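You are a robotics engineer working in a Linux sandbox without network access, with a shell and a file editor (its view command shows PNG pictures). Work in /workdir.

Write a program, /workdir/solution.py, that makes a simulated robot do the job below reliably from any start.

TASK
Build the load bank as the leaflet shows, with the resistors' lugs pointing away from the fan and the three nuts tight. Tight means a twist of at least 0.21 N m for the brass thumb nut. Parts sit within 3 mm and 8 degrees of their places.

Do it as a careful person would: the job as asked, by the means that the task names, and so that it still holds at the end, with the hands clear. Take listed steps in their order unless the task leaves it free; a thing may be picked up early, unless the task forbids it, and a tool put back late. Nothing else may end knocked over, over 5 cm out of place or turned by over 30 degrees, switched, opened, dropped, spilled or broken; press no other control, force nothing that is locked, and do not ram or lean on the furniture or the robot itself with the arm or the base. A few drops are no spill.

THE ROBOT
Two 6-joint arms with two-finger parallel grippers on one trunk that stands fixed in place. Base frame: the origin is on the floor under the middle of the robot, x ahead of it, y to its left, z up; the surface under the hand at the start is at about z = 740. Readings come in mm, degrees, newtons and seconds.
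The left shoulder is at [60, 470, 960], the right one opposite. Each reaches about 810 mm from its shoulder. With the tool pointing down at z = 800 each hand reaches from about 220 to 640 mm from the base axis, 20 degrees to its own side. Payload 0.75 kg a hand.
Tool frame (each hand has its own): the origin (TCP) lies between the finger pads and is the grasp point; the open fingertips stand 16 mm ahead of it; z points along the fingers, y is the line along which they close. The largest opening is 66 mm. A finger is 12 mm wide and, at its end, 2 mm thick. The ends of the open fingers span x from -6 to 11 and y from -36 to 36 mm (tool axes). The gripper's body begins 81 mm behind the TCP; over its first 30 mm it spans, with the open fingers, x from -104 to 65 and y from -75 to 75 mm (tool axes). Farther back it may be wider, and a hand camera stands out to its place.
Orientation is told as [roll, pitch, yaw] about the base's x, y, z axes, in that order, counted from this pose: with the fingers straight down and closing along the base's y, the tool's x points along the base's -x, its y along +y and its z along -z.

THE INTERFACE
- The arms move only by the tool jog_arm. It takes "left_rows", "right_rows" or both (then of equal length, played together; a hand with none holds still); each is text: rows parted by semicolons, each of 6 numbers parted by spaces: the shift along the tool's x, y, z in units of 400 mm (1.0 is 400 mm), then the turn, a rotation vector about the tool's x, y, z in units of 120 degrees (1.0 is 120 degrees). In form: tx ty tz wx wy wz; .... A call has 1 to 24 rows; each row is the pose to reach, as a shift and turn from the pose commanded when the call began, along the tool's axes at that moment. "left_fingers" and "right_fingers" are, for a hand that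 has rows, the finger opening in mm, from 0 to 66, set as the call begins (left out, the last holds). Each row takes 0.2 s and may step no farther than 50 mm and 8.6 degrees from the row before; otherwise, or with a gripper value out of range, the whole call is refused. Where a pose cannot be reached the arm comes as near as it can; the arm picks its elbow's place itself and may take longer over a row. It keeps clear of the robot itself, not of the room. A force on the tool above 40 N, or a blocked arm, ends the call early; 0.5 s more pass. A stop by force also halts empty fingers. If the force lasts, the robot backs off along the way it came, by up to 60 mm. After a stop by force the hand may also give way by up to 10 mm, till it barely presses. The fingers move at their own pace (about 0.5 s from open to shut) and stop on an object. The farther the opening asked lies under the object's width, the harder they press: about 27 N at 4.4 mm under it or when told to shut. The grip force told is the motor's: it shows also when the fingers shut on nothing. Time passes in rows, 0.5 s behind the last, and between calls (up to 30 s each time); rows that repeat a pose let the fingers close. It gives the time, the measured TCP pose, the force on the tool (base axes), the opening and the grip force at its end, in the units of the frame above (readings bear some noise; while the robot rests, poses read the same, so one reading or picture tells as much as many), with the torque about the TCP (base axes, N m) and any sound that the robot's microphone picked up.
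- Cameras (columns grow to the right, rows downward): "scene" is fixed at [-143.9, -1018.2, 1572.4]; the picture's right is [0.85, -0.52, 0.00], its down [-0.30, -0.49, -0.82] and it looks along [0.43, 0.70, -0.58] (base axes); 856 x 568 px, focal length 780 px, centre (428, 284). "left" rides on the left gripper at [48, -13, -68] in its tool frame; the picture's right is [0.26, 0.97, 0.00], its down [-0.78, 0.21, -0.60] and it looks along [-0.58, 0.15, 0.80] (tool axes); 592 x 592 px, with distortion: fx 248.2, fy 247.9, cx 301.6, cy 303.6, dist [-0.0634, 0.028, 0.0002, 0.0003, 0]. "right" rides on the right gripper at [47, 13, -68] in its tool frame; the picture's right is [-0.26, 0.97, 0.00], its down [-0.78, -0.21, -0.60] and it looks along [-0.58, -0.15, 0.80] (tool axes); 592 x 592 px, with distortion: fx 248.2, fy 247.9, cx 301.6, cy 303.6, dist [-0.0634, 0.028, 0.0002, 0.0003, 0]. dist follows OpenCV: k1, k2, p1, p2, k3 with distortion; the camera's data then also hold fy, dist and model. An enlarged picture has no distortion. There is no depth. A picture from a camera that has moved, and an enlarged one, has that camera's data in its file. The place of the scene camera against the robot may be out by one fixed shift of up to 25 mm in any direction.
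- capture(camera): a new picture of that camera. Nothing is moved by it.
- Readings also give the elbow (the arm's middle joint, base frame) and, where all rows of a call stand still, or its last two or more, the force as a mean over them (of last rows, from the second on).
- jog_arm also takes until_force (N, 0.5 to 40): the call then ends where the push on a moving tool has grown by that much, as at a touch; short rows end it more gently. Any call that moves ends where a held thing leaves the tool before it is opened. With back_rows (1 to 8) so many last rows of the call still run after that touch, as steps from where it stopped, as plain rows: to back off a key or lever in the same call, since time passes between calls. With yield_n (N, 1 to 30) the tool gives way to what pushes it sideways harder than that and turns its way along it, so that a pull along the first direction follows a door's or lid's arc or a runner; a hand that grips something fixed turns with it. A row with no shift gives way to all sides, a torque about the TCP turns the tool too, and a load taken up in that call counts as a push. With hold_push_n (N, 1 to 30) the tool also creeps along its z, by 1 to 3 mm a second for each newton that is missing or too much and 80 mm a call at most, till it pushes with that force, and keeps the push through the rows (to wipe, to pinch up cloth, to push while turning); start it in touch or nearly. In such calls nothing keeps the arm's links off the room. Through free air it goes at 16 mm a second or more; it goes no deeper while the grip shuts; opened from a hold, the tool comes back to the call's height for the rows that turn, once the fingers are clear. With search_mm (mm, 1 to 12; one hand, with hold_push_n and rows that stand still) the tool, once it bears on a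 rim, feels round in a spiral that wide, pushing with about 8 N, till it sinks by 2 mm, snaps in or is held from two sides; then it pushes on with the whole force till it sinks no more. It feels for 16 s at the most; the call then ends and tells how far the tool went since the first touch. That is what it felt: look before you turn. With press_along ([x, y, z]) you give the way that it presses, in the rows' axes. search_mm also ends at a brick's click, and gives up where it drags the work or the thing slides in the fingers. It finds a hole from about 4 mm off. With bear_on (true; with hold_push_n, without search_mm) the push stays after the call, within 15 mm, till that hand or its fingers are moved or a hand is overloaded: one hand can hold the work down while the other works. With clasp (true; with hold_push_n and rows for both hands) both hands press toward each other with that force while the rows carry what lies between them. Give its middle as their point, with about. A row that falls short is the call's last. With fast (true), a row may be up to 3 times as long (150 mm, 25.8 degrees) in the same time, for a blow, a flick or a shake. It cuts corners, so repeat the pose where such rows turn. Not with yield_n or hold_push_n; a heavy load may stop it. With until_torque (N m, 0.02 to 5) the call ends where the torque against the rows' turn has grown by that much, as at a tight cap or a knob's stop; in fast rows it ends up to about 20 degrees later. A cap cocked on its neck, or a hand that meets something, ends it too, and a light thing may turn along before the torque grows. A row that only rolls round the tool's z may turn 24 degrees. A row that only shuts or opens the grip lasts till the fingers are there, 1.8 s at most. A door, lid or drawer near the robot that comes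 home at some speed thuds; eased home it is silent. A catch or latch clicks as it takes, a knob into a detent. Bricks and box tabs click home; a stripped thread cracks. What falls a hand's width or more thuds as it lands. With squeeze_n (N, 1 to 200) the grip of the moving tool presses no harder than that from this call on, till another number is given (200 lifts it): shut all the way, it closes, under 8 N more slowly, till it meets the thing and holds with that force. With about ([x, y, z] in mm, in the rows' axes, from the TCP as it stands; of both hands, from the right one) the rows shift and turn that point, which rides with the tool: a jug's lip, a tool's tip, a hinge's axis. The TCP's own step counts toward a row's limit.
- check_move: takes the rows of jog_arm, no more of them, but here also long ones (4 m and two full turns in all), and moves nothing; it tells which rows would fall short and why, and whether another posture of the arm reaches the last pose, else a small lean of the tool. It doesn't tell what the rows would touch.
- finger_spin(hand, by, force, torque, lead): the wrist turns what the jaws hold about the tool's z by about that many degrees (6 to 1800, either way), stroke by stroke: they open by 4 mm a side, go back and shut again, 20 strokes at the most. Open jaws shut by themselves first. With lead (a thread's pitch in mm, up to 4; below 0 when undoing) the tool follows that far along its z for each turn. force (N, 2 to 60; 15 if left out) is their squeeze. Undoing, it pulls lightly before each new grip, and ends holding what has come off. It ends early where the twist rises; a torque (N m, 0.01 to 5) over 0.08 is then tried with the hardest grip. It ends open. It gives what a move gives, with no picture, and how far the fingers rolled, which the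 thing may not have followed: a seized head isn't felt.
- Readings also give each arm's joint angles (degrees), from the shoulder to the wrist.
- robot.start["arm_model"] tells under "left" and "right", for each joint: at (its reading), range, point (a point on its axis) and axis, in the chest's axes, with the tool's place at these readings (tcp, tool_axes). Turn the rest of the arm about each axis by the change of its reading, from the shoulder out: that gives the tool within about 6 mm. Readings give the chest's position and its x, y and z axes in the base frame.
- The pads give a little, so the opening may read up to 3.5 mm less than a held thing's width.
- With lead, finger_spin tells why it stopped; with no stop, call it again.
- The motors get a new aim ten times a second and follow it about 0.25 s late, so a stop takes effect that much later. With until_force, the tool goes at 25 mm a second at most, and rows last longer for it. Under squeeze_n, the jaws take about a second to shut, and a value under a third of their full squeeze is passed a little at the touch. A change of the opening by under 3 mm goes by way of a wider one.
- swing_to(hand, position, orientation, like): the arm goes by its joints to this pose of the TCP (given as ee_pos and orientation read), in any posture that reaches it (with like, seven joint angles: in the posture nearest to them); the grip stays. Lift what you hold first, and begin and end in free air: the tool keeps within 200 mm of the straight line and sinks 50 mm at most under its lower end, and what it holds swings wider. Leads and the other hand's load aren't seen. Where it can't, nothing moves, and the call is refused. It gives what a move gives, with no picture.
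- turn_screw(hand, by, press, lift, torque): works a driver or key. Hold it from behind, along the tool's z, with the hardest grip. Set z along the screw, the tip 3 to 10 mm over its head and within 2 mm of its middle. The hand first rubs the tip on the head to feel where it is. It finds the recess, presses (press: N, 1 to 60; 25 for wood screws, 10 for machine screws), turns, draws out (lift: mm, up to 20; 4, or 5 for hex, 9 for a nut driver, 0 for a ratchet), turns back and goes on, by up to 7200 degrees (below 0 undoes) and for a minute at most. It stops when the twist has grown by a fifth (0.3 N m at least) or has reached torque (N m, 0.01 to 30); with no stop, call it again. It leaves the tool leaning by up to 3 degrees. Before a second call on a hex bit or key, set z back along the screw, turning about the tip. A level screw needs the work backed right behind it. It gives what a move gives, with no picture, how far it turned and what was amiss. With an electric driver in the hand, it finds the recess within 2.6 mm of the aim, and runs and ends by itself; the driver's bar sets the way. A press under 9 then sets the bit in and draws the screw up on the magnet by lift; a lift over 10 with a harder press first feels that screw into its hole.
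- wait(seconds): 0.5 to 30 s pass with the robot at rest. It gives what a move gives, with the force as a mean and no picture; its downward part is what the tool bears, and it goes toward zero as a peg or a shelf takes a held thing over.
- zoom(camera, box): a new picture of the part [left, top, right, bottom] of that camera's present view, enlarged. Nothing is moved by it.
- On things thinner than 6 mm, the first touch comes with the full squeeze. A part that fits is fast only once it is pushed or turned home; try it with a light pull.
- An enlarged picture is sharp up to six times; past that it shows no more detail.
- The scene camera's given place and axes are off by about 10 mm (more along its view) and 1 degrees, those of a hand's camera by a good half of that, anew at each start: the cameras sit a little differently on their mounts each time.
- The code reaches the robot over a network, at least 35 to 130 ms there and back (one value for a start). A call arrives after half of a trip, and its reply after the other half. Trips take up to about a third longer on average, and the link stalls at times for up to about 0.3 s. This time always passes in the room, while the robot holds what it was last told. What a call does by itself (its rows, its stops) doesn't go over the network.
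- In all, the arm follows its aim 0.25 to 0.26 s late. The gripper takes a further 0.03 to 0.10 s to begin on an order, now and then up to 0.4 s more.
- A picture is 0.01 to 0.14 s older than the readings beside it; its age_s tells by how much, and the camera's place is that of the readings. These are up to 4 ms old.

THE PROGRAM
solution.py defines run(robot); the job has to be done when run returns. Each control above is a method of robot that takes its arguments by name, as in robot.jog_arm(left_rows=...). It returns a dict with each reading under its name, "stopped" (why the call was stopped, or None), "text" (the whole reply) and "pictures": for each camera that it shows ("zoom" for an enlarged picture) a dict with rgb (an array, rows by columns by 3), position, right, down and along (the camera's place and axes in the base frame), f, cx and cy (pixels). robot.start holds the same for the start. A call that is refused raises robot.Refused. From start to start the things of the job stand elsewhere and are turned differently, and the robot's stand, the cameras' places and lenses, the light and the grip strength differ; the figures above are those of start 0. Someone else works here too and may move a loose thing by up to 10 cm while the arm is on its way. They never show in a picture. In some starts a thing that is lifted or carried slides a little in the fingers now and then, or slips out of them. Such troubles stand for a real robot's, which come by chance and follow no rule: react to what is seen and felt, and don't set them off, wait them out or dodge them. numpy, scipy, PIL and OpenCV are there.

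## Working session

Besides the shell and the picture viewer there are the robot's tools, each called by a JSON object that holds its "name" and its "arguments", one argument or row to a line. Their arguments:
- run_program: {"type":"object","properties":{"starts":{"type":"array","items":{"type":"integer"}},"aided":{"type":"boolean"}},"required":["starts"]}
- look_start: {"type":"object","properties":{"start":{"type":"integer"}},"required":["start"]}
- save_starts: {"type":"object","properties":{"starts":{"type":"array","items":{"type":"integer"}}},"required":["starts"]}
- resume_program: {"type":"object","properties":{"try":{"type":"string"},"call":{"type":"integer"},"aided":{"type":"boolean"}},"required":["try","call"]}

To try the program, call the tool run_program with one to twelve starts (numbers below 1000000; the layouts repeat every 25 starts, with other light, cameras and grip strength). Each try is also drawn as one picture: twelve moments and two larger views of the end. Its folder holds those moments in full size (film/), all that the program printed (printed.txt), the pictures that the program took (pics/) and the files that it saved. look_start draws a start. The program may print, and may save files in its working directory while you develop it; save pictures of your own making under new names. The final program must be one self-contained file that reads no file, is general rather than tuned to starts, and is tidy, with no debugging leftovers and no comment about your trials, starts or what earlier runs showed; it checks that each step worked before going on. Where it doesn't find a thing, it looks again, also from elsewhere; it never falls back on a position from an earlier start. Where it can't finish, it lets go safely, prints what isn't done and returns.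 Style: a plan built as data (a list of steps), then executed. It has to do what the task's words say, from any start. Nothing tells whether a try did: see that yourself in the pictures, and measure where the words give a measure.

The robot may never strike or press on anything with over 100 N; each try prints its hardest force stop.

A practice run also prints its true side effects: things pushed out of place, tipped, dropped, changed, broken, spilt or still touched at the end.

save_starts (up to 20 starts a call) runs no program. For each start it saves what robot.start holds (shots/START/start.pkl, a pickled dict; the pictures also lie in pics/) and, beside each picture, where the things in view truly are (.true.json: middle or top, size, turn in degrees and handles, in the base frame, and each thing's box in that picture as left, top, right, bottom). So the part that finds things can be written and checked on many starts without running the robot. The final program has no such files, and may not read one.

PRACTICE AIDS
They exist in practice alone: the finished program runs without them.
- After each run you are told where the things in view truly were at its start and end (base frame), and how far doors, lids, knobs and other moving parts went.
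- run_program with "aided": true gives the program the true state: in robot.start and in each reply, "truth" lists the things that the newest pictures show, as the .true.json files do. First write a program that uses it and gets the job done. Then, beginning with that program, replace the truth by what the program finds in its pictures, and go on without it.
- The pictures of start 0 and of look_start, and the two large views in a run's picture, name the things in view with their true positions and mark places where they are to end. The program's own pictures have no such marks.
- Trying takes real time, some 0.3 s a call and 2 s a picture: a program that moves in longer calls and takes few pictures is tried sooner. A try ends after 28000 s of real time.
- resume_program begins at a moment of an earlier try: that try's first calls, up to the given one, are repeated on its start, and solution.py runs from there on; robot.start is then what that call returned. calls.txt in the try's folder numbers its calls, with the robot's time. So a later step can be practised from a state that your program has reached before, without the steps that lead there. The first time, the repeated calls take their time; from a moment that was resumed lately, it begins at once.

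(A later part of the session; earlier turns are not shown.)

View /workdir/pics/m.png

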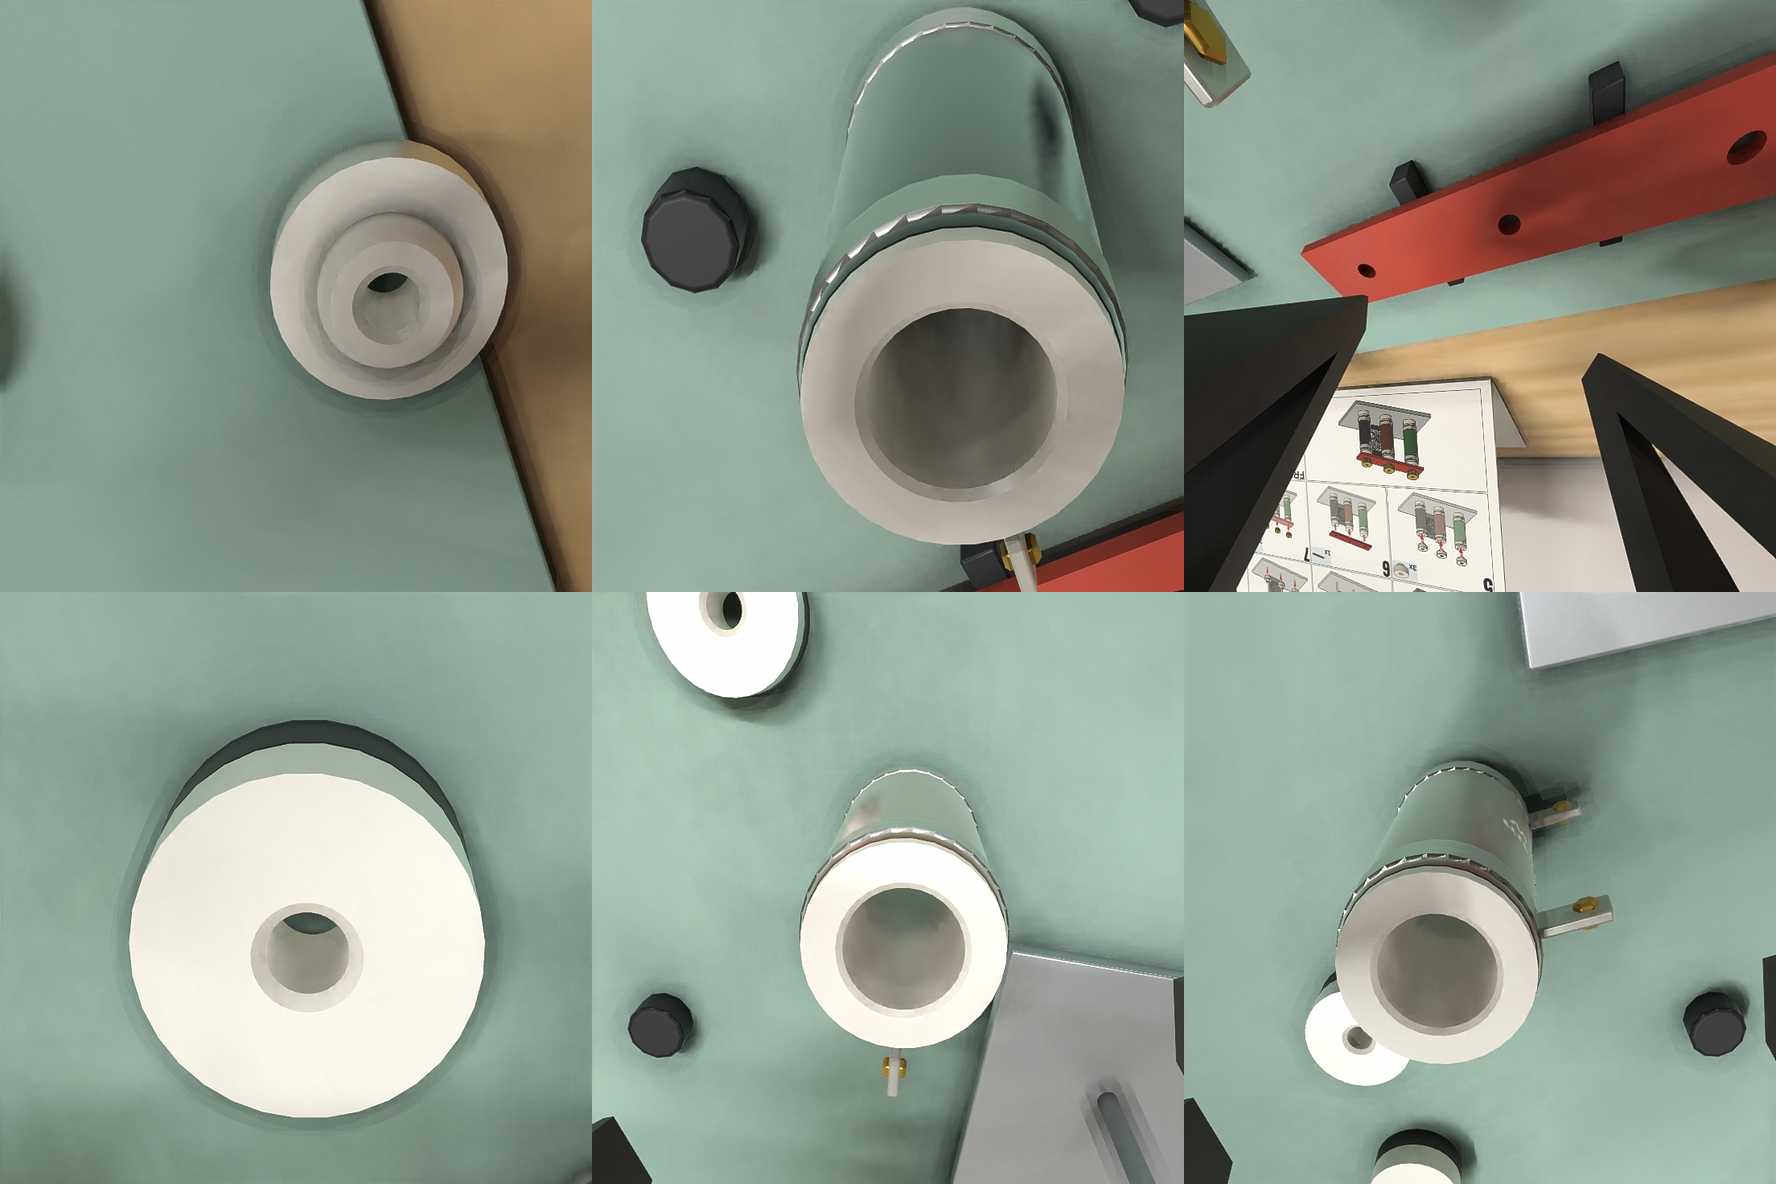

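```bash
cd /workdir && ls -la . dev src runs && cat src/10_geom.py
```

```text
.:
total 48
drwxr-xr-x  8 agent agent 4096 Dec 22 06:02 .
drwxr-xr-x 22 root  root  4096 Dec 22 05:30 ..
drwxr-xr-x  2 agent agent 4096 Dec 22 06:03 dev
drwxr-xr-x  2 agent agent 4096 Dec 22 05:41 pics
drwxr-xr-x 13 agent agent 4096 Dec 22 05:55 runs
drwxr-xr-x 18 agent agent 4096 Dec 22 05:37 shots
-rw-r--r--  1 agent agent  692 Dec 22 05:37 show_truth.py
-rw-r--r--  1 agent agent 5937 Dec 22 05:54 solution.py
drwxr-xr-x  2 agent agent 4096 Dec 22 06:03 src
drwxr-xr-x  3 agent agent 4096 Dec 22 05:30 start0

dev:
total 80
drwxr-xr-x 2 agent agent 4096 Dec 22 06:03 .
drwxr-xr-x 8 agent agent 4096 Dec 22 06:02 ..
-rw-r--r-- 1 agent agent  615 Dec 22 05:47 a2.py
-rw-r--r-- 1 agent agent 1669 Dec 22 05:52 a3.py
-rw-r--r-- 1 agent agent 2893 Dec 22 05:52 a4.py
-rw-r--r-- 1 agent agent  400 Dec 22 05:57 a5.py
-rw-r--r-- 1 agent agent 2356 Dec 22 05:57 a6.py
-rw-r--r-- 1 agent agent 2154 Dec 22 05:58 a7.py
-rw-r--r-- 1 agent agent  966 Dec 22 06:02 a8.py
-rw-r--r-- 1 agent agent 1226 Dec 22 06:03 a9.py
-rw-r--r-- 1 agent agent 1455 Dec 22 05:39 e1.py
-rw-r--r-- 1 agent agent  804 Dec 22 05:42 e2.py
-rw-r--r-- 1 agent agent 1924 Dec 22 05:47 e3.py
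-rw-r--r-- 1 agent agent 1237 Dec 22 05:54 e4.py
-rw-r--r-- 1 agent agent 4700 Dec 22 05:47 lib0.py
-rw-r--r-- 1 agent agent  946 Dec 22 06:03 load.py
-rw-r--r-- 1 agent agent  520 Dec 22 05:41 mont.py
-rw-r--r-- 1 agent agent 1793 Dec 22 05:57 mounts.pkl
-rw-r--r-- 1 agent agent 3788 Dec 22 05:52 vis0.py

runs:
total 52
drwxr-xr-x 13 agent agent 4096 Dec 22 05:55 .
drwxr-xr-x  8 agent agent 4096 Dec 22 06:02 ..
drwxr-xr-x  4 agent agent 4096 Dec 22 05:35 002_start0
drwxr-xr-x  4 agent agent 4096 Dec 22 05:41 004_start4
drwxr-xr-x  4 agent agent 4096 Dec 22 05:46 005_start4
drwxr-xr-x  4 agent agent 4096 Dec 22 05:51 006_start0
drwxr-xr-x  4 agent agent 4096 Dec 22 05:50 006_start25
drwxr-xr-x  4 agent agent 4096 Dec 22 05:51 006_start50
drwxr-xr-x  4 agent agent 4096 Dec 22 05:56 007_start2
drwxr-xr-x  4 agent agent 4096 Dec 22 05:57 007_start3
drwxr-xr-x  4 agent agent 4096 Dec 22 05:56 007_start5
drwxr-xr-x  4 agent agent 4096 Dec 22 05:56 007_start6
drwxr-xr-x  4 agent agent 4096 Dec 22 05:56 007_start8

src:
total 28
drwxr-xr-x 2 agent agent 4096 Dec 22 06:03 .
drwxr-xr-x 8 agent agent 4096 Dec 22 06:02 ..
-rw-r--r-- 1 agent agent 6680 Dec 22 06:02 10_geom.py
-rw-r--r-- 1 agent agent 3957 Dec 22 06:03 20_kit.py
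-rw-r--r-- 1 agent agent 8103 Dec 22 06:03 30_vision.py
import itertools

import cv2
import numpy as np
from scipy.spatial import ConvexHull
from scipy.spatial.transform import Rotation

# ======================================================================================
# Geometry. Millimetres and degrees; a pose is a 4 x 4 matrix, and most helpers also take
# stacks of them.
# ======================================================================================

X, Y, Z = np.eye(3)
inv = np.linalg.inv
norm = np.linalg.norm


def unit(v):
    v = np.asarray(v, float)
    return v / np.maximum(norm(v, axis=-1, keepdims=True), 1e-12)


def shift(*p):
    """Pure translation, by three numbers or by (a stack of) vectors."""
    p = np.asarray(p[0] if len(p) == 1 else p, float)
    T = np.tile(np.eye(4), p.shape[:-1] + (1, 1))
    T[..., :3, 3] = p
    return T


def turn(axis, angle=1.0):
    """Pure rotation by the rotation vector axis * angle."""
    v = np.radians(np.asarray(angle, float)[..., None] * axis)
    T = np.tile(np.eye(4), v.shape[:-1] + (1, 1))
    T[..., :3, :3] = Rotation.from_rotvec(v.reshape(-1, 3)).as_matrix().reshape(v.shape + (3,))
    return T


def rotvec(T):
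    return np.degrees(Rotation.from_matrix(T[..., :3, :3]).as_rotvec())


def place(T):
    return T[..., :3, 3]


def apply(T, points):
    return np.asarray(points, float) @ np.swapaxes(T[..., :3, :3], -1, -2) + (
        place(T) if T.ndim == 2 else place(T)[..., None, :])


def nudge(T, twist):
    """T shifted by twist[:3] and turned about its own origin by twist[3:], in outer axes."""
    out = turn(np.asarray(twist[3:], float)) @ T
    out[..., :3, 3] = place(T) + twist[:3]
    return out


def difference(A, B):
    """The twist that nudges B onto A."""
    return np.r_[place(A) - place(B), rotvec(A @ inv(B))]


def angle_between(a, b):
    return np.degrees(np.arccos(np.clip(np.sum(unit(a) * unit(b), axis=-1), -1, 1)))


def swing(a, b):
    """The shortest rotation that takes direction a to direction b."""
    return turn(unit(np.cross(a, b)), angle_between(a, b))


def heading(v):
    return np.degrees(np.arctan2(v[..., 1], v[..., 0]))


def wrap(angle):
    return (angle + 180) % 360 - 180


class Hull:
    """A convex solid, kept as its corners and its faces' planes."""

    def __init__(self, corners):
        self.corners = np.asarray(corners, float)
        self.planes = np.unique(ConvexHull(self.corners).equations.round(5), axis=0)
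        self.low, self.high = self.corners.min(0), self.corners.max(0)

    def distance(self, points):
        """Distance of the points from the solid (a lower bound; negative inside)."""
        return (points @ self.planes[:, :3].T + self.planes[:, 3]).max(-1)

    def hides(self, points, eye, grow):
        """Whether the solid, grown a little, lies between each point and the eye."""
        a = points @ self.planes[:, :3].T + self.planes[:, 3] - grow
        b = self.planes[:, :3] @ eye + self.planes[:, 3] - grow
        t = a / np.where(np.abs(a - b) < 1e-9, 1e-9, a - b)
        enter = np.where(a > 0, np.where(b > 0, 2, t), 0).max(-1)
        leave = np.where((a <= 0) & (b > 0), t, 1).min(-1)
        return enter < leave


def box(x0, x1, y0, y1, z0, z1):
    return Hull(list(itertools.product((x0, x1), (y0, y1), (z0, z1))))


def ring_points(r, z, n, x=0.0, y=0.0):
    t = np.arange(n) * 2 * np.pi / n
    return np.c_[x + r * np.cos(t), y + r * np.sin(t), np.full(n, float(z))]


def drum(r, z0, z1, x=0.0, y=0.0, sides=16):
    return Hull(np.r_[ring_points(r, z0, sides, x, y), ring_points(r, z1, sides, x, y)])


# An edge sample is a row: point (3), tangent (3), direction of the brighter side (3, or 0).

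def line(a, b, n, bright=(0, 0, 0)):
    a, b = np.asarray(a, float), np.asarray(b, float)
    t = (np.arange(n) + 0.5) / n
    return np.c_[a + np.outer(t, b - a), np.tile(unit(b - a), (n, 1)), np.tile(bright, (n, 1))]


def rim(r, z, n, bright=0, x=0.0, y=0.0):
    """A circle about z; bright is -1 where its inside is the brighter side, 1 for the outside."""
    out = ring_points(1, 0, n)
    return np.c_[ring_points(r, z, n, x, y), np.cross(Z, out), bright * out]


def outline(x0, x1, y0, y1, z, spacing):
    c = np.array([(x0, y0, z), (x1, y0, z), (x1, y1, z), (x0, y1, z)], float)
    return np.concatenate([line(a, b, max(3, int(norm(b - a) / spacing)))
                           for a, b in zip(c, np.roll(c, -1, 0))])


def box_edges(x0, x1, y0, y1, z0, z1, spacing):
    posts = [line((x, y, z0), (x, y, z1), max(2, int((z1 - z0) / spacing)))
             for x in (x0, x1) for y in (y0, y1)]
    return np.concatenate(posts + [outline(x0, x1, y0, y1, z, spacing) for z in (z0, z1)])


def moved(T, edges):
    R = T[:3, :3].T
    return np.c_[apply(T, edges[:, :3]), edges[:, 3:6] @ R, edges[:, 6:9] @ R]


class Shape:
    """A rigid thing: convex solids, sharp edges, and tubes (x, y, r, z0, z1, samples) whose
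    outline depends on where they are seen from."""

    def __init__(self, hulls, edges=(), tubes=(), spacing=6.0):
        self.hulls, self.tubes = list(hulls), tubes
        self.sharp = np.concatenate(edges) if len(edges) else np.zeros((0, 9))
        self.corners = np.concatenate([h.corners for h in self.hulls])
        self.middle = (self.corners.min(0) + self.corners.max(0)) / 2
        self.radius = norm(self.corners - self.middle, axis=1).max()
        self.points = np.concatenate([self.skin(h, spacing) for h in self.hulls])

    @staticmethod
    def skin(hull, spacing):
        """The corners, and points spread over the surface."""
        axes = [np.linspace(a, b, int(np.ceil((b - a) / spacing)) + 1)
                for a, b in zip(hull.low, hull.high)]
        grid = np.stack(np.meshgrid(*axes), -1).reshape(-1, 3)
        depth = hull.distance(grid)
        return np.r_[hull.corners, grid[(depth < 0.01) & (depth > -0.6 * spacing)]]

    def distance(self, points):
        return np.min([h.distance(points) for h in self.hulls], axis=0)

    def hides(self, points, eye, grow):
        return np.any([h.hides(points, eye, grow) for h in self.hulls], axis=0)

    def edges(self, eye):
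        """The edge samples that show from the eye (in the shape's own frame)."""
        found = [self.sharp]
        for x, y, r, z0, z1, n in self.tubes:
            away = eye[:2] - (x, y)
            if norm(away) > 1.2 * r:
                for side in (-1, 1):
                    a = np.arctan2(away[1], away[0]) + side * np.arccos(r / norm(away))
                    px, py = x + r * np.cos(a), y + r * np.sin(a)
                    found.append(line((px, py, z0), (px, py, z1), n))
        edges = np.concatenate(found)
        return edges[~self.hides(edges[:, :3], eye, -0.25)]
```

```bash
cd /workdir && cat src/20_kit.py && cat src/30_vision.py
```

```text
# ======================================================================================
# The kit. Its frame has the origin on the board under the middle of the base; x points
# from the rods to the fan, z up. A part's frame stands at the middle of its underside.
# ======================================================================================

PLATE, ROD_TOP, ROD_X, ROD_Y, POCKET_X, POCKET_TOP = 10.0, 140.0, -25.0, (65, 0, -65), 42.0, 22.0
BOARD_X, BOARD_Y, TABLE = (-200, 150), (-390, 390), -8.0
FLANGE, BUSH_HEIGHT, TUBE_HEIGHT, BAR_HEIGHT, NUT_HEIGHT, HUB = 10.0, 17.0, 90.0, 6.0, 15.0, 4.0
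LUG_Z, LUG_SCREW = (9.5, 80.5), 23.5

BUSH = Shape(
    [drum(15, 0, FLANGE, sides=24), drum(8.7, FLANGE, BUSH_HEIGHT - 1)],
    [rim(15, 0, 40), rim(15, FLANGE, 40), rim(8.7, BUSH_HEIGHT - 1.2, 16),
     rim(4.8, 0, 14, 1), rim(4.8, BUSH_HEIGHT, 10, 1)],
    [(0, 0, 15, 1, FLANGE - 1, 3)])
NUT = Shape(
    [drum(13.7, HUB, NUT_HEIGHT, sides=24), drum(7, 0, HUB)],
    [rim(13.65, HUB, 48), rim(13.65, NUT_HEIGHT, 48), rim(3.1, NUT_HEIGHT, 14), rim(7, 0, 16)],
    [(0, 0, 13.8, HUB + 1, NUT_HEIGHT - 1, 4)])
RESISTOR = Shape(
    [drum(15, 0, TUBE_HEIGHT, sides=24), drum(16, 3, TUBE_HEIGHT - 3, sides=24)]
    + [box(16, 29, -1.5, 1.5, z - 4, z + 4) for z in LUG_Z],
    [rim(15, z, 40, -1) for z in (0, TUBE_HEIGHT)] + [rim(10, z, 24, 1) for z in (0, TUBE_HEIGHT)]
    + [rim(16.4, z, 20) for z in (5.5, 13.5, 76.5, 84.5)]
    + [box_edges(16.5, 29, -1.5, 1.5, z - 4, z + 4, 3) for z in LUG_Z],
    [(0, 0, 16, 15, 75, 12)], spacing=8)
FAN = Shape([box(-12.5, 12.5, -30, 30, 0, 60)], [box_edges(-12.5, 12.5, -30, 30, 0, 60, 3)])
BAR = Shape(
    [box(-17, 17, -88, 88, 0, BAR_HEIGHT)],
    [box_edges(-17, 17, -88, 88, 0, BAR_HEIGHT, 5)] + [rim(4, BAR_HEIGHT, 20, y=y) for y in ROD_Y])

POCKET = [box(24.6, 59.4, s * 30.8, s * 35.4, PLATE, POCKET_TOP) for s in (-1, 1)] + [
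    box(x, x + 4.2, -35.4, 35.4, PLATE, POCKET_TOP) for x in (24.6, 55.2)]
BASE = Shape(
    [box(-65, 65, -105, 105, 0, PLATE)] + POCKET
    + [drum(3, PLATE, ROD_TOP, ROD_X, y, sides=8) for y in ROD_Y],
    [outline(-64.6, 64.6, -104.5, 104.5, PLATE, 6),
     outline(24.6, 59.4, -35.4, 35.4, PLATE, 5), outline(24.6, 59.4, -35.4, 35.4, POCKET_TOP, 5)]
    + [rim(2.6, ROD_TOP, 12, x=ROD_X, y=y) for y in ROD_Y],
    [(ROD_X, y, 2.97, z0, z1, n) for y in ROD_Y for z0, z1, n in ((14, 116, 14), (118, 139, 8))])
BOARD = Shape([box(*BOARD_X, *BOARD_Y, TABLE, 0)], [outline(*BOARD_X, *BOARD_Y, 0, 14)], spacing=900)
KIT = Shape(BASE.hulls + BOARD.hulls, [BASE.sharp, BOARD.sharp], BASE.tubes, spacing=900)


def finger_edges(width):
    """The straight edges that outline the fingers in their hand's camera (tool frame)."""
    edges = []
    for s in (-1, 1):
        y = s * width / 2
        edges += [line((7.64, y + s * 1.99, 16.25), (13.97, y + s * 15.63, -15), 20),
                  line((7.64, y, 16.25), (-2.23, y, 16.25), 10),
                  line((-2.23, y, 16.25), (-13.38, y + s * 3.09, -15), 20)]
    return edges


def finger_hulls(width):
    section = [(16.25, -2.3, 7.7, 0, 2), (-15, -13.4, 14, 3.1, 15.7), (-36, -21, 25, 5, 25),
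               (-52, -27, 25, 6.6, 28), (-80, -25, 16, 9, 28)]
    return [Hull([(x, s * (width / 2 + y), z) for z, x0, x1, y0, y1 in part
                  for x in (x0, x1) for y in (y0, y1)])
            for s in (-1, 1) for part in (section[:2], section[1:])]


def fingers(width):
    return Shape(finger_hulls(width), finger_edges(width), spacing=900)


def hand_shape(width, camera_y):
    """Fingers, rail, wrist, the camera on its stalk and the bracket opposite (tool frame)."""
    return Shape(finger_hulls(width) + [
        box(-28, 19, -76, 76, -106, -78), box(-32, 32, -32, 32, -215, -106),
        box(42, 66, camera_y - 12, camera_y + 12, -89, -62),
        box(19, 45, camera_y - 6, camera_y + 6, -98, -78),
        box(-105, -55, -24, 24, -146, -94), box(-55, -28, -14, 14, -135, -106)], spacing=14)


# ======================================================================================
# Vision: shapes are fitted to the edges in a picture.
# ======================================================================================

def information(*sigmas):
    return np.diag(1 / np.square(np.array(sigmas, float)))


class Picture:
    """A picture with its camera's lens and the best known pose of that camera."""

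    def __init__(self, data, pose):
        self.rgb, self.pose = np.asarray(data["rgb"], np.uint8), pose
        self.focal = np.array([data["f"], data.get("fy", data["f"])], float)
        self.centre = np.array([data["cx"], data["cy"]], float) - 0.5
        self.distortion = data.get("dist")
        self.size = np.array(self.rgb.shape[1::-1])
        self.lab = cv2.cvtColor(self.rgb.astype(np.float32) / 255, cv2.COLOR_RGB2Lab)
        self.blockers = []
        self.blurred = {}

    @property
    def eye(self):
        return place(self.pose)

    def project(self, points):
        local = (points - self.eye) @ self.pose[:3, :3]
        u = local[..., :2] / np.maximum(local[..., 2:], 1e-3)
        if self.distortion is not None:
            k1, k2, p1, p2, k3 = self.distortion
            a, b = u[..., :1], u[..., 1:]
            r2 = np.minimum(a * a + b * b, 9)
            u = u * (1 + r2 * (k1 + r2 * (k2 + r2 * k3))) + np.concatenate(
                [2 * p1 * a * b + p2 * (r2 + 2 * a * a), p1 * (r2 + 2 * b * b) + 2 * p2 * a * b], -1)
        return np.clip(u * self.focal + self.centre, -3e4, 3e4)

    def shows(self, points, border=4):
        """Whether the points are inside the frame and behind none of the known blockers."""
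        u = self.project(points)
        seen = np.all((u > border) & (u < self.size - 1 - border), -1)
        for shape, T, grow in self.blockers:
            back = inv(T)
            local, eye = apply(back, points), apply(back, self.eye)
            rays = unit(local - eye)
            near = seen & (norm(np.cross(shape.middle - eye, rays), axis=-1) < shape.radius + grow)
            if near.any():
                seen[near] = ~shape.hides(local[near], eye, grow)
        return seen

    def scale(self, point):
        """Pixels per millimetre at a point."""
        return self.focal[0] / max(30.0, (point - self.eye) @ self.pose[:3, 2])

    def smooth(self, sigma):
        level = max(0, int(round(2 * np.log2(max(sigma, 0.7) / 0.7))))
        if level not in self.blurred:
            self.blurred[level] = cv2.GaussianBlur(self.lab, (0, 0), 0.7 * 2 ** (level / 2))
        return self.blurred[level]

    def edges(self, shape, T):
        """The shape's visible edge samples: points, pixels, normals in the picture and the
        side of those that is brighter."""
        edges = moved(T, shape.edges(apply(inv(T), self.eye)))
        edges = edges[self.shows(edges[:, :3])]
        points = edges[:, :3]
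        u = self.project(points)
        normals = unit(self.project(points + 0.01 * edges[:, 3:6]) - u)[:, ::-1] * (1, -1)
        bright = np.sign(np.sum((self.project(points + 0.01 * edges[:, 6:9]) - u) * normals, 1))
        return points, u, normals, bright


def sample(image, u, interpolation=cv2.INTER_LINEAR):
    """The image's values at a stack of pixels."""
    flat = np.asarray(u, np.float32).reshape(-1, 2)
    rows = np.resize(flat, (-(-len(flat) // 512), 512, 2))
    values = cv2.remap(image, rows, None, interpolation, borderMode=cv2.BORDER_REPLICATE)
    return values.reshape((-1,) + image.shape[2:])[:len(flat)].reshape(u.shape[:-1] + image.shape[2:])


def match_edges(picture, u, normals, bright, reach):
    """For each sample, the offset of the likeliest edge along its normal, and its contrast."""
    pitch = max(1.0, reach / 8)
    offsets = np.arange(-int(reach / pitch) - 2, int(reach / pitch) + 3) * pitch
    along = normals[:, ::-1] * (1, -1)
    grid = (u[:, None, None] + offsets[:, None, None] * normals[:, None, None]
            + np.array([-1.5, 0, 1.5])[:, None] * pitch * along[:, None, None])
    profile = sample(picture.smooth(0.7 * pitch), grid).mean(2)
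    step = profile[:, 2:] - profile[:, :-2]
    contrast = norm(step, axis=2) * np.where(step[..., 0] * bright[:, None] < 0, 0.15, 1)
    before, here, after = contrast[:, :-2], contrast[:, 1:-1], contrast[:, 2:]
    offsets = offsets[2:-2]
    peaks = np.where((here >= after) & (here > before), here, 0)
    k = np.argmax(np.sqrt(peaks) * np.exp(-0.5 * (offsets / (0.6 * reach)) ** 2), 1)
    i = np.arange(len(u))
    bend = np.minimum(before[i, k] - 2 * here[i, k] + after[i, k], -1e-6)
    fine = np.clip(0.5 * (before[i, k] - after[i, k]) / bend, -0.5, 0.5)
    return offsets[k] + fine * pitch, peaks[i, k]


class Fit:
    """A fitted pose, what the picture alone tells about it (as an information matrix and the
    pull that goes with it), and the share and number of edge samples that were found."""

    def __init__(self, pose, info=np.zeros((6, 6)), pull=np.zeros(6), quality=0.0, count=0):
        self.pose, self.info, self.pull, self.quality, self.count = pose, info, pull, quality, count


def fit_shape(picture, shape, T, expected, prior, reaches=(2.5, 1.6, 1.0, 0.6, 0.4, 0.4)):
    """Fits the pose from T on, held toward the expected pose by the prior information."""
    result = Fit(T)
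    for reach_mm in reaches:
        points, u, normals, bright = picture.edges(shape, T)
        if len(points) < 12:
            return Fit(T)
        scale = picture.scale(points.mean(0))
        reach = max(3.0, reach_mm * scale)
        offset, contrast = match_edges(picture, u, normals, bright, reach)
        weight = np.clip((contrast - 1.2) / 4, 0, 1)
        slope = np.stack([np.sum((picture.project(points + 0.01 * a) - u) * normals, 1) / 0.01
                          for a in (X, Y, Z)], 1)
        J = np.c_[slope, np.radians(np.cross(points - place(T), slope))]
        variance = (0.3 + 0.05 * scale) ** 2 * max(1, len(u) / 30)
        twist, spread = np.zeros(6), max(0.5, reach / 5)
        for width in (3, 1.5, 1, 1):
            w = weight / (1 + ((offset - J @ twist) / (width * spread)) ** 2) / variance
            info = J.T @ (w[:, None] * J)
            twist = np.linalg.solve(info + prior, J.T @ (w * offset) + prior @ difference(expected, T))
        T = nudge(T, twist)
        left = offset - J @ twist
        found = weight * (np.abs(left) < 0.8 + 0.15 * scale)
        result = Fit(T, info, J.T @ (w * left), found.mean(), found.sum())
    return result


def scan(picture, shape, poses, reach, grain):
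    """Slides each pose over the picture by up to reach (mm), in steps of grain (mm). Gives
    (score, pose) for each, the best first."""
    middle = apply(poses[0], shape.middle)
    scale = picture.scale(middle)
    pitch = max(1.0, grain * scale)
    smooth = picture.smooth(0.7 * pitch)
    gradient = [cv2.Sobel(smooth, -1, *order) * (pitch / 4) for order in ((1, 0), (0, 1))]
    n = int(reach * scale / pitch)
    steps = np.mgrid[-n:n + 1, -n:n + 1].reshape(2, -1).T * pitch
    steps = steps[norm(steps, axis=1) <= (n + 0.5) * pitch]
    results = []
    for T in poses:
        points, u, normals, bright = picture.edges(shape, T)
        if len(points) < 12:
            continue
        keep = np.linspace(0, len(u) - 1, min(len(u), 130)).astype(int)
        nx, ny = normals[keep, :1].astype(np.float32), normals[keep, 1:].astype(np.float32)
        gx, gy = (sample(g, u[keep] + steps[:, None], cv2.INTER_NEAREST) for g in gradient)
        across, along = gx * nx + gy * ny, gx * ny - gy * nx
        response = norm(across, axis=2) * np.where(across[..., 0] * bright[keep] < 0, 0.15, 1)
        scores = np.tanh(np.maximum(response - norm(along, axis=2), 0) / 6).mean(1)
        best = np.argmax(scores - 0.03 * (norm(steps, axis=1) / (n * pitch + 1)) ** 2)
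        depth = (points.mean(0) - picture.eye) @ picture.pose[:3, 2]
        results.append((scores[best], shift(picture.pose[:3, :2] @ steps[best]
                                            * depth / picture.focal[0]) @ T))
    return sorted(results, key=lambda r: -r[0])
```

```bash
cd /workdir && cat dev/lib0.py && cat dev/load.py && cat dev/a9.py && cat dev/a6.py && cat show_truth.py
```

```text
import numpy as np, cv2, pickle, time
from scipy.spatial.transform import Rotation as Rot
R0=np.diag([-1.,1.,-1.])
def rv(v): return Rot.from_rotvec(np.radians(np.asarray(v,float))).as_matrix()
def lg(R): return np.degrees(Rot.from_matrix(R).as_rotvec())
def rpy2R(o): return Rot.from_euler('xyz',o,degrees=True).as_matrix()@R0
def R2rpy(R): return Rot.from_matrix(R@R0).as_euler('xyz',degrees=True)
def unit(v): v=np.asarray(v,float); return v/np.linalg.norm(v)
np.set_printoptions(precision=2,suppress=True,linewidth=200)
class Bot:
    def __init__(s,robot):
        s.r=robot; s.last=dict(robot.start); s.cmd={h:s.pose(h) for h in('left','right')}; s.log=[]
    def pose(s,h): return np.array(s.last[h+'_ee_pos'],float),rpy2R(s.last[h+'_orientation'])
    def upd(s,r): s.last.update(r); return r
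    def move(s,h,p=None,R=None,step=30,astep=8,hold=0,fingers=None,**kw):
        p0,Q=s.cmd[h]; p=p0 if p is None else np.array(p,float); R=Q if R is None else R
        n=max(1,int(np.ceil(max(np.linalg.norm(p-p0)/step,np.linalg.norm(lg(Q.T@R))/astep))))
        w=lg(Q.T@R); poses=[(p0+(p-p0)*k/n,Q@rv(w*k/n)) for k in range(1,n+1)]+[(p,R)]*hold
        for i in range(0,len(poses),24):
            p0,Q=s.cmd[h]; part=poses[i:i+24]
            rows=';'.join(' '.join('%.6f'%x for x in np.r_[Q.T@(a-p0)/400,lg(Q.T@b)/120]) for a,b in part)
            a={h+'_rows':rows}
            if fingers is not None: a[h+'_fingers']=fingers
            r=s.upd(s.r.jog_arm(**a,**kw)); s.cmd[h]=part[-1]
            if r['stopped']: print('STOP',r['stopped']); s.cmd[h]=s.pose(h); break
        return r
    def show(s,h,tag=''):
        p,R=s.pose(h); c,Q=s.cmd[h]
        print(tag,h,'t',s.last['clock'],'pos',p,'err',p-c,'rot',lg(R@Q.T),'F',s.last[h+'_force'],'T',s.last[h+'_wrist_torque'],'w',s.last[h+'_width'],s.last[h+'_gripper_force'],'q',s.last[h+'_joint angles'])
    def cap(s,c): return s.upd(s.r.capture(camera=c))['pictures'][c]
    def zoom(s,c,box): return s.upd(s.r.zoom(camera=c,box=[int(x) for x in box]))['pictures']['zoom']
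def proj(pic,P):
    d=np.atleast_2d(P)-pic['position']; z=d@pic['along']
    return np.c_[pic['cx']+pic['f']*(d@pic['right'])/z,pic['cy']+pic['f']*(d@pic['down'])/z]
def Rx(a): c,s=np.cos(np.radians(a)),np.sin(np.radians(a)); return np.array([[1,0,0],[0,c,-s],[0,s,c]])
def Ry(a): c,s=np.cos(np.radians(a)),np.sin(np.radians(a)); return np.array([[c,0,s],[0,1,0],[-s,0,c]])
def Rz(a): c,s=np.cos(np.radians(a)),np.sin(np.radians(a)); return np.array([[c,-s,0],[s,c,0],[0,0,1]])
SH={'left':np.array([60.,470,960]),'right':np.array([60.,-470,960])}
RT=np.array([[0,0,1.],[0,1,0],[-1,0,0]]); LT=199.7
def fk(h,q,full=False):
    A=Rz(q[0]); e=SH[h]+A@Ry(q[1])@[60,0,300]; B=A@Ry(q[1]+q[2]-90); w=e+B[:,0]*300
    C=B@Rx(q[3]); D=C@Ry(q[4]); R=D@Rx(q[5])@RT; p=w+R[:,2]*LT
    if full: return p,R,np.array([SH[h],SH[h],e,w,w,w]),np.array([[0,0,1],A[:,1],A[:,1],B[:,0],C[:,1],D[:,0]])
    return p,R
def jac(h,q):
    p,R,o,a=fk(h,q,True); return np.r_[np.cross(a,p-o).T/1000,a.T]
def ik(h,p,R):
    w=p-R[:,2]*LT-SH[h]; q0=np.degrees(np.arctan2(w[1],w[0])); d=np.linalg.norm(w); L=np.hypot(60,300)
    c=(L*L+d*d-9e4)/(2*L*d)
    if c>1: return None
    up=np.degrees(np.arccos(w[2]/d)-np.arccos(c)); q1=up-np.degrees(np.arctan2(60,300))
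    q2=np.degrees(np.arccos((d*d-L*L-9e4)/(600*L))+np.arctan2(60,300))
    M=(Rz(q0)@Ry(q1+q2-90)).T@R@RT.T
    q4=np.degrees(np.arccos(M[0,0])); q3=np.degrees(np.arctan2(M[1,0],-M[2,0])); q5=np.degrees(np.arctan2(M[0,1],M[0,2]))
    return np.array([q0,q1,q2,q3,q4,q5])
def qread(h,r):
    q=np.delete(np.array(r[h+'_joint angles']),2); return q*([-1,1,1,-1,1,-1] if h=='left' else 1)
def rec(b,h,tag):
    r=b.last; b.log.append(dict(tag=tag,h=h,t=r['clock'],cmd=b.cmd[h],pose=b.pose(h),q=qread(h,r),F=r[h+'_force'],T=r[h+'_wrist_torque'],w=r[h+'_width'],g=r[h+'_gripper_force']))
def lean(h,p,a,yaw=0):
    d=np.asarray(p)[:2]-SH[h][:2]; az=np.degrees(np.arctan2(d[1],d[0]))
    return Rz(az)@Ry(-a)@Rz(yaw)@R0
def campic(b,h):
    p,R=b.pose(h); s=1 if h=='right' else -1
    al=unit([-.58,-.15*s,.8]); ri=unit([-.26*s,.97,0]); 
    return dict(position=p+R@[47.5,13*s,-68],right=R@ri,down=R@np.cross(al,ri),along=R@al,f=248.,cx=301,cy=303)
def zoomat(b,h,P,rad,tag):
    c=campic(b,h); P=np.array(P,float); u=proj(c,P)[0]; r=max(50,rad*248/((P-c['position'])@c['along']))
    box=np.clip([u[0]-r,u[1]-r,u[0]+r,u[1]+r],0,591)
    if box[2]-box[0]<20 or box[3]-box[1]<20: return
    pic=b.zoom(h,box); keep(b,h,tag,pic)
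def keep(b,h,tag,pic):
    rec(b,h if h!='scene' else 'right',tag); b.log[-1]['pic']=pic; b.log[-1]['cam']=h; b.log[-1]['truth']=b.last.get('truth')
def find(T,n): return [t for t in T if n in t['name']]
import glob,pickle,sys,time
for f in sorted(glob.glob('/workdir/src/*.py')): exec(compile(open(f).read(),f,'exec'))
np.set_printoptions(precision=2,suppress=True,linewidth=200)
def draw(pic,items,label=''):
    im=cv2.resize(pic.rgb,None,fx=2,fy=2,interpolation=cv2.INTER_CUBIC)
    for k,(shape,T) in enumerate(items):
        for u in pic.edges(shape,T)[1]: cv2.circle(im,(int((u[0]*2+.5)*16),int((u[1]*2+.5)*16)),36,[(255,0,0),(0,0,255),(255,0,255)][k%3],-1,cv2.LINE_AA,4)
    cv2.putText(im,label,(8,40),0,1.3,(255,255,0),3)
    return im
def tile(ims,cols,size,out='/workdir/pics/m.png'):
    ims=[cv2.resize(i,(size,size),interpolation=cv2.INTER_AREA) for i in ims]; ims+=[np.zeros_like(ims[0])]*(-len(ims)%cols)
    cv2.imwrite(out,np.vstack([np.hstack(ims[i:i+cols]) for i in range(0,len(ims),cols)])[...,::-1])
def given(d):
    U,_,V=np.linalg.svd(np.c_[d['right'],d['down'],d['along']]); T=shift(d['position']); T[:3,:3]=U@V; return T
exec(open('/workdir/dev/load.py').read())
ims=[]
for st in(50,25,0):
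    L=pickle.load(open(f'/workdir/runs/006_start{st}/log.pkl','rb'))
    tr=[('bush',(409,192,748),0,0),('black',(509,53,748),0,0),('bar',(595,60,760),0,0),('fan',(540,-499,748),46,0),('fan',(540,-499,748),46,0),('fan',(540,-499,748),46,0),('bush',(395,-370,767),0,180),('nut',(323,-145,748),0,0),('nut',(312,-209,745),0,-40),('brown',(440,-326,748),5,0),('brown',(440,-326,748),5,0)]
    es=[e for e in L if e['tag'] in('bush','nut','black','brown','bar','fan')]
    for e,(n,p,yaw,tilt) in zip(es,tr):
        S={'bush':BUSH,'nut':NUT,'bar':BAR,'fan':FAN}.get(n,RESISTOR)
        pic=Picture(e['pic'],given(e['pic'])); t=time.time()
        T0=shift(p)@turn(Z,yaw)@turn(Y,tilt)
        hy=[shift(0,0,dz)@T0@turn(Z,a) for dz in(-10,0,10) for a in((-4,0,4) if n in('fan','bar') else (-12,-6,0,6,12) if S is RESISTOR else (0,))]
        sc=scan(pic,S,hy,20,.8); f=fit_shape(pic,S,sc[0][1],sc[0][1],information(8,8,8,4,4,6))
        print(st,n,'scan %.2f q %.2f n %d'%(sc[0][0],f.quality,f.count),difference(f.pose,T0),np.sqrt(np.diag(inv(f.info+np.eye(6)*1e-4))),'%.2fs'%(time.time()-t))
        if st==50: ims.append(draw(pic,[(S,f.pose)]))
tile(ims,4,450)
from vis0 import *
from a4 import coarse
import json
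def finger_edges(w,F):
    # F: xC,xD,zC,zD,tipthick,xA,yA,xE,yE,y0
    xC,xD,zC,zD,tt,xA,yA,xE,yE,y0=F; E=[]
    for s in(-1,1):
        y=lambda d:s*(w/2+y0+d)
        E+=[line((xC,y(tt),zC),(xA,y(yA),-15),20),line((xC,y(0),zC),(xD,y(0),zD),10),line((xD,y(0),zD),(xE,y(yE),-15),20)]
    return np.concatenate(E)
F=np.array([6,-6,16,16,1.5,15,9,-14,1,0.])
def search(p,T,E):
    g=cv2.GaussianBlur(p.lab[...,0],(0,0),2.5); gx=cv2.Sobel(g,-1,1,0)/8; gy=cv2.Sobel(g,-1,0,1)/8
    D=np.mgrid[-12:12.1:1,-12:12.1:1,-12:12.1:1.5].reshape(3,-1).T
    X=ap(T,E[:,:3])[None]+D[:,None]; u=p.px(X); t=p.px(X+.01*E[:,3:6]@T[:3,:3].T)-u; t/=np.linalg.norm(t,axis=2,keepdims=True); u=u.astype(np.float32)
    a=cv2.remap(gx,u[...,0],u[...,1],1)*t[...,1]-cv2.remap(gy,u[...,0],u[...,1],1)*t[...,0]
    return pose(p=D[np.tanh(abs(a)/3).mean(1).argmax()])@T
if __name__=='__main__':
  S=[]
  for st in(2,3,5,6,8):
    L=pickle.load(open(f'../runs/007_start{st}/log.pkl','rb'))
    for h in('right','left'):
        es=[e for e in L if e['tag']=='finger' and e['h']==h]; P=[Pic(e['pic']) for e in es]
        M=inv(pose(es[0]['pose'][1],es[0]['pose'][0]))@P[0].T
        S.append(dict(st=st,h=h,P=P,w=[e['w'] for e in es],M=M,T=search(P[0],inv(M),finger_edges(es[0]['w'],F))))
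  for rng in(25,16,10,6,4,3):
    Ms=[[match(p,s['T'],finger_edges(w,F),rng) for p,w in zip(s['P'],s['w'])] for s in S]
    def res(x):
        R=[]
        for i,(s,ms) in enumerate(zip(S,Ms)):
            T=step(s['T'],x[10+6*i:16+6*i])
            for p,w,(m,n,k) in zip(s['P'],s['w'],ms): R.append(k*((p.px(ap(T,finger_edges(w,x[:10])[:,:3]))-m)*n).sum(1))
            D=inv(s['M'])@inv(T); R.append(np.r_[D[:3,3]/4,lg(D[:3,:3])/.4])
        return np.concatenate(R)
    r=least_squares(res,np.r_[F,np.zeros(6*len(S))],loss='soft_l1',f_scale=max(1,rng/5),max_nfev=8); F=r.x[:10]
    for i,s in enumerate(S): s['T']=step(s['T'],r.x[10+6*i:16+6*i])
    print(F,np.median(abs(r.fun)))
  for s in S: C=inv(s['T']); print(s['st'],s['h'],'given',s['M'][:3,3],lg(s['M'][:3,:3]),'fit',C[:3,3],'drot',lg(C[:3,:3]@s['M'][:3,:3].T))
  pickle.dump({(s['st'],s['h']):inv(s['T']) for s in S},open('mounts.pkl','wb'))
  tile([draw(s['P'][k],[(s['T'],finger_edges(s['w'][k],F),(255,0,0))]) for s,k in((S[0],0),(S[3],1),(S[5],2))],3,592,'../pics/m.png')
import json,sys,glob,pickle
for s in sys.argv[1:]:
    T={}
    for f in glob.glob(f'shots/{s}/pics/*.true.json'):
        for t in json.load(open(f))['things']:
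            T[(t['name'],tuple(t['centre']))]=t
    st=pickle.load(open(f'shots/{s}/start.pkl','rb'))
    print('start',s,'chest',st['chest position'],st['chest axes'][0],'L',st['left_ee_pos'],'R',st['right_ee_pos'], 'scene',st['pictures']['scene']['position'])
    print('  '+' | '.join(f"{k[0].replace('ceramic ','').replace('brass thumb ','').replace(' resistor','').replace('load bank ','')} {int(k[1][0])},{int(k[1][1])},{int(k[1][2])} y{int(t['yaw'])}"+(f" T{t['tilt']}" if t['tilt'] else '') for k,t in sorted(T.items())))
```

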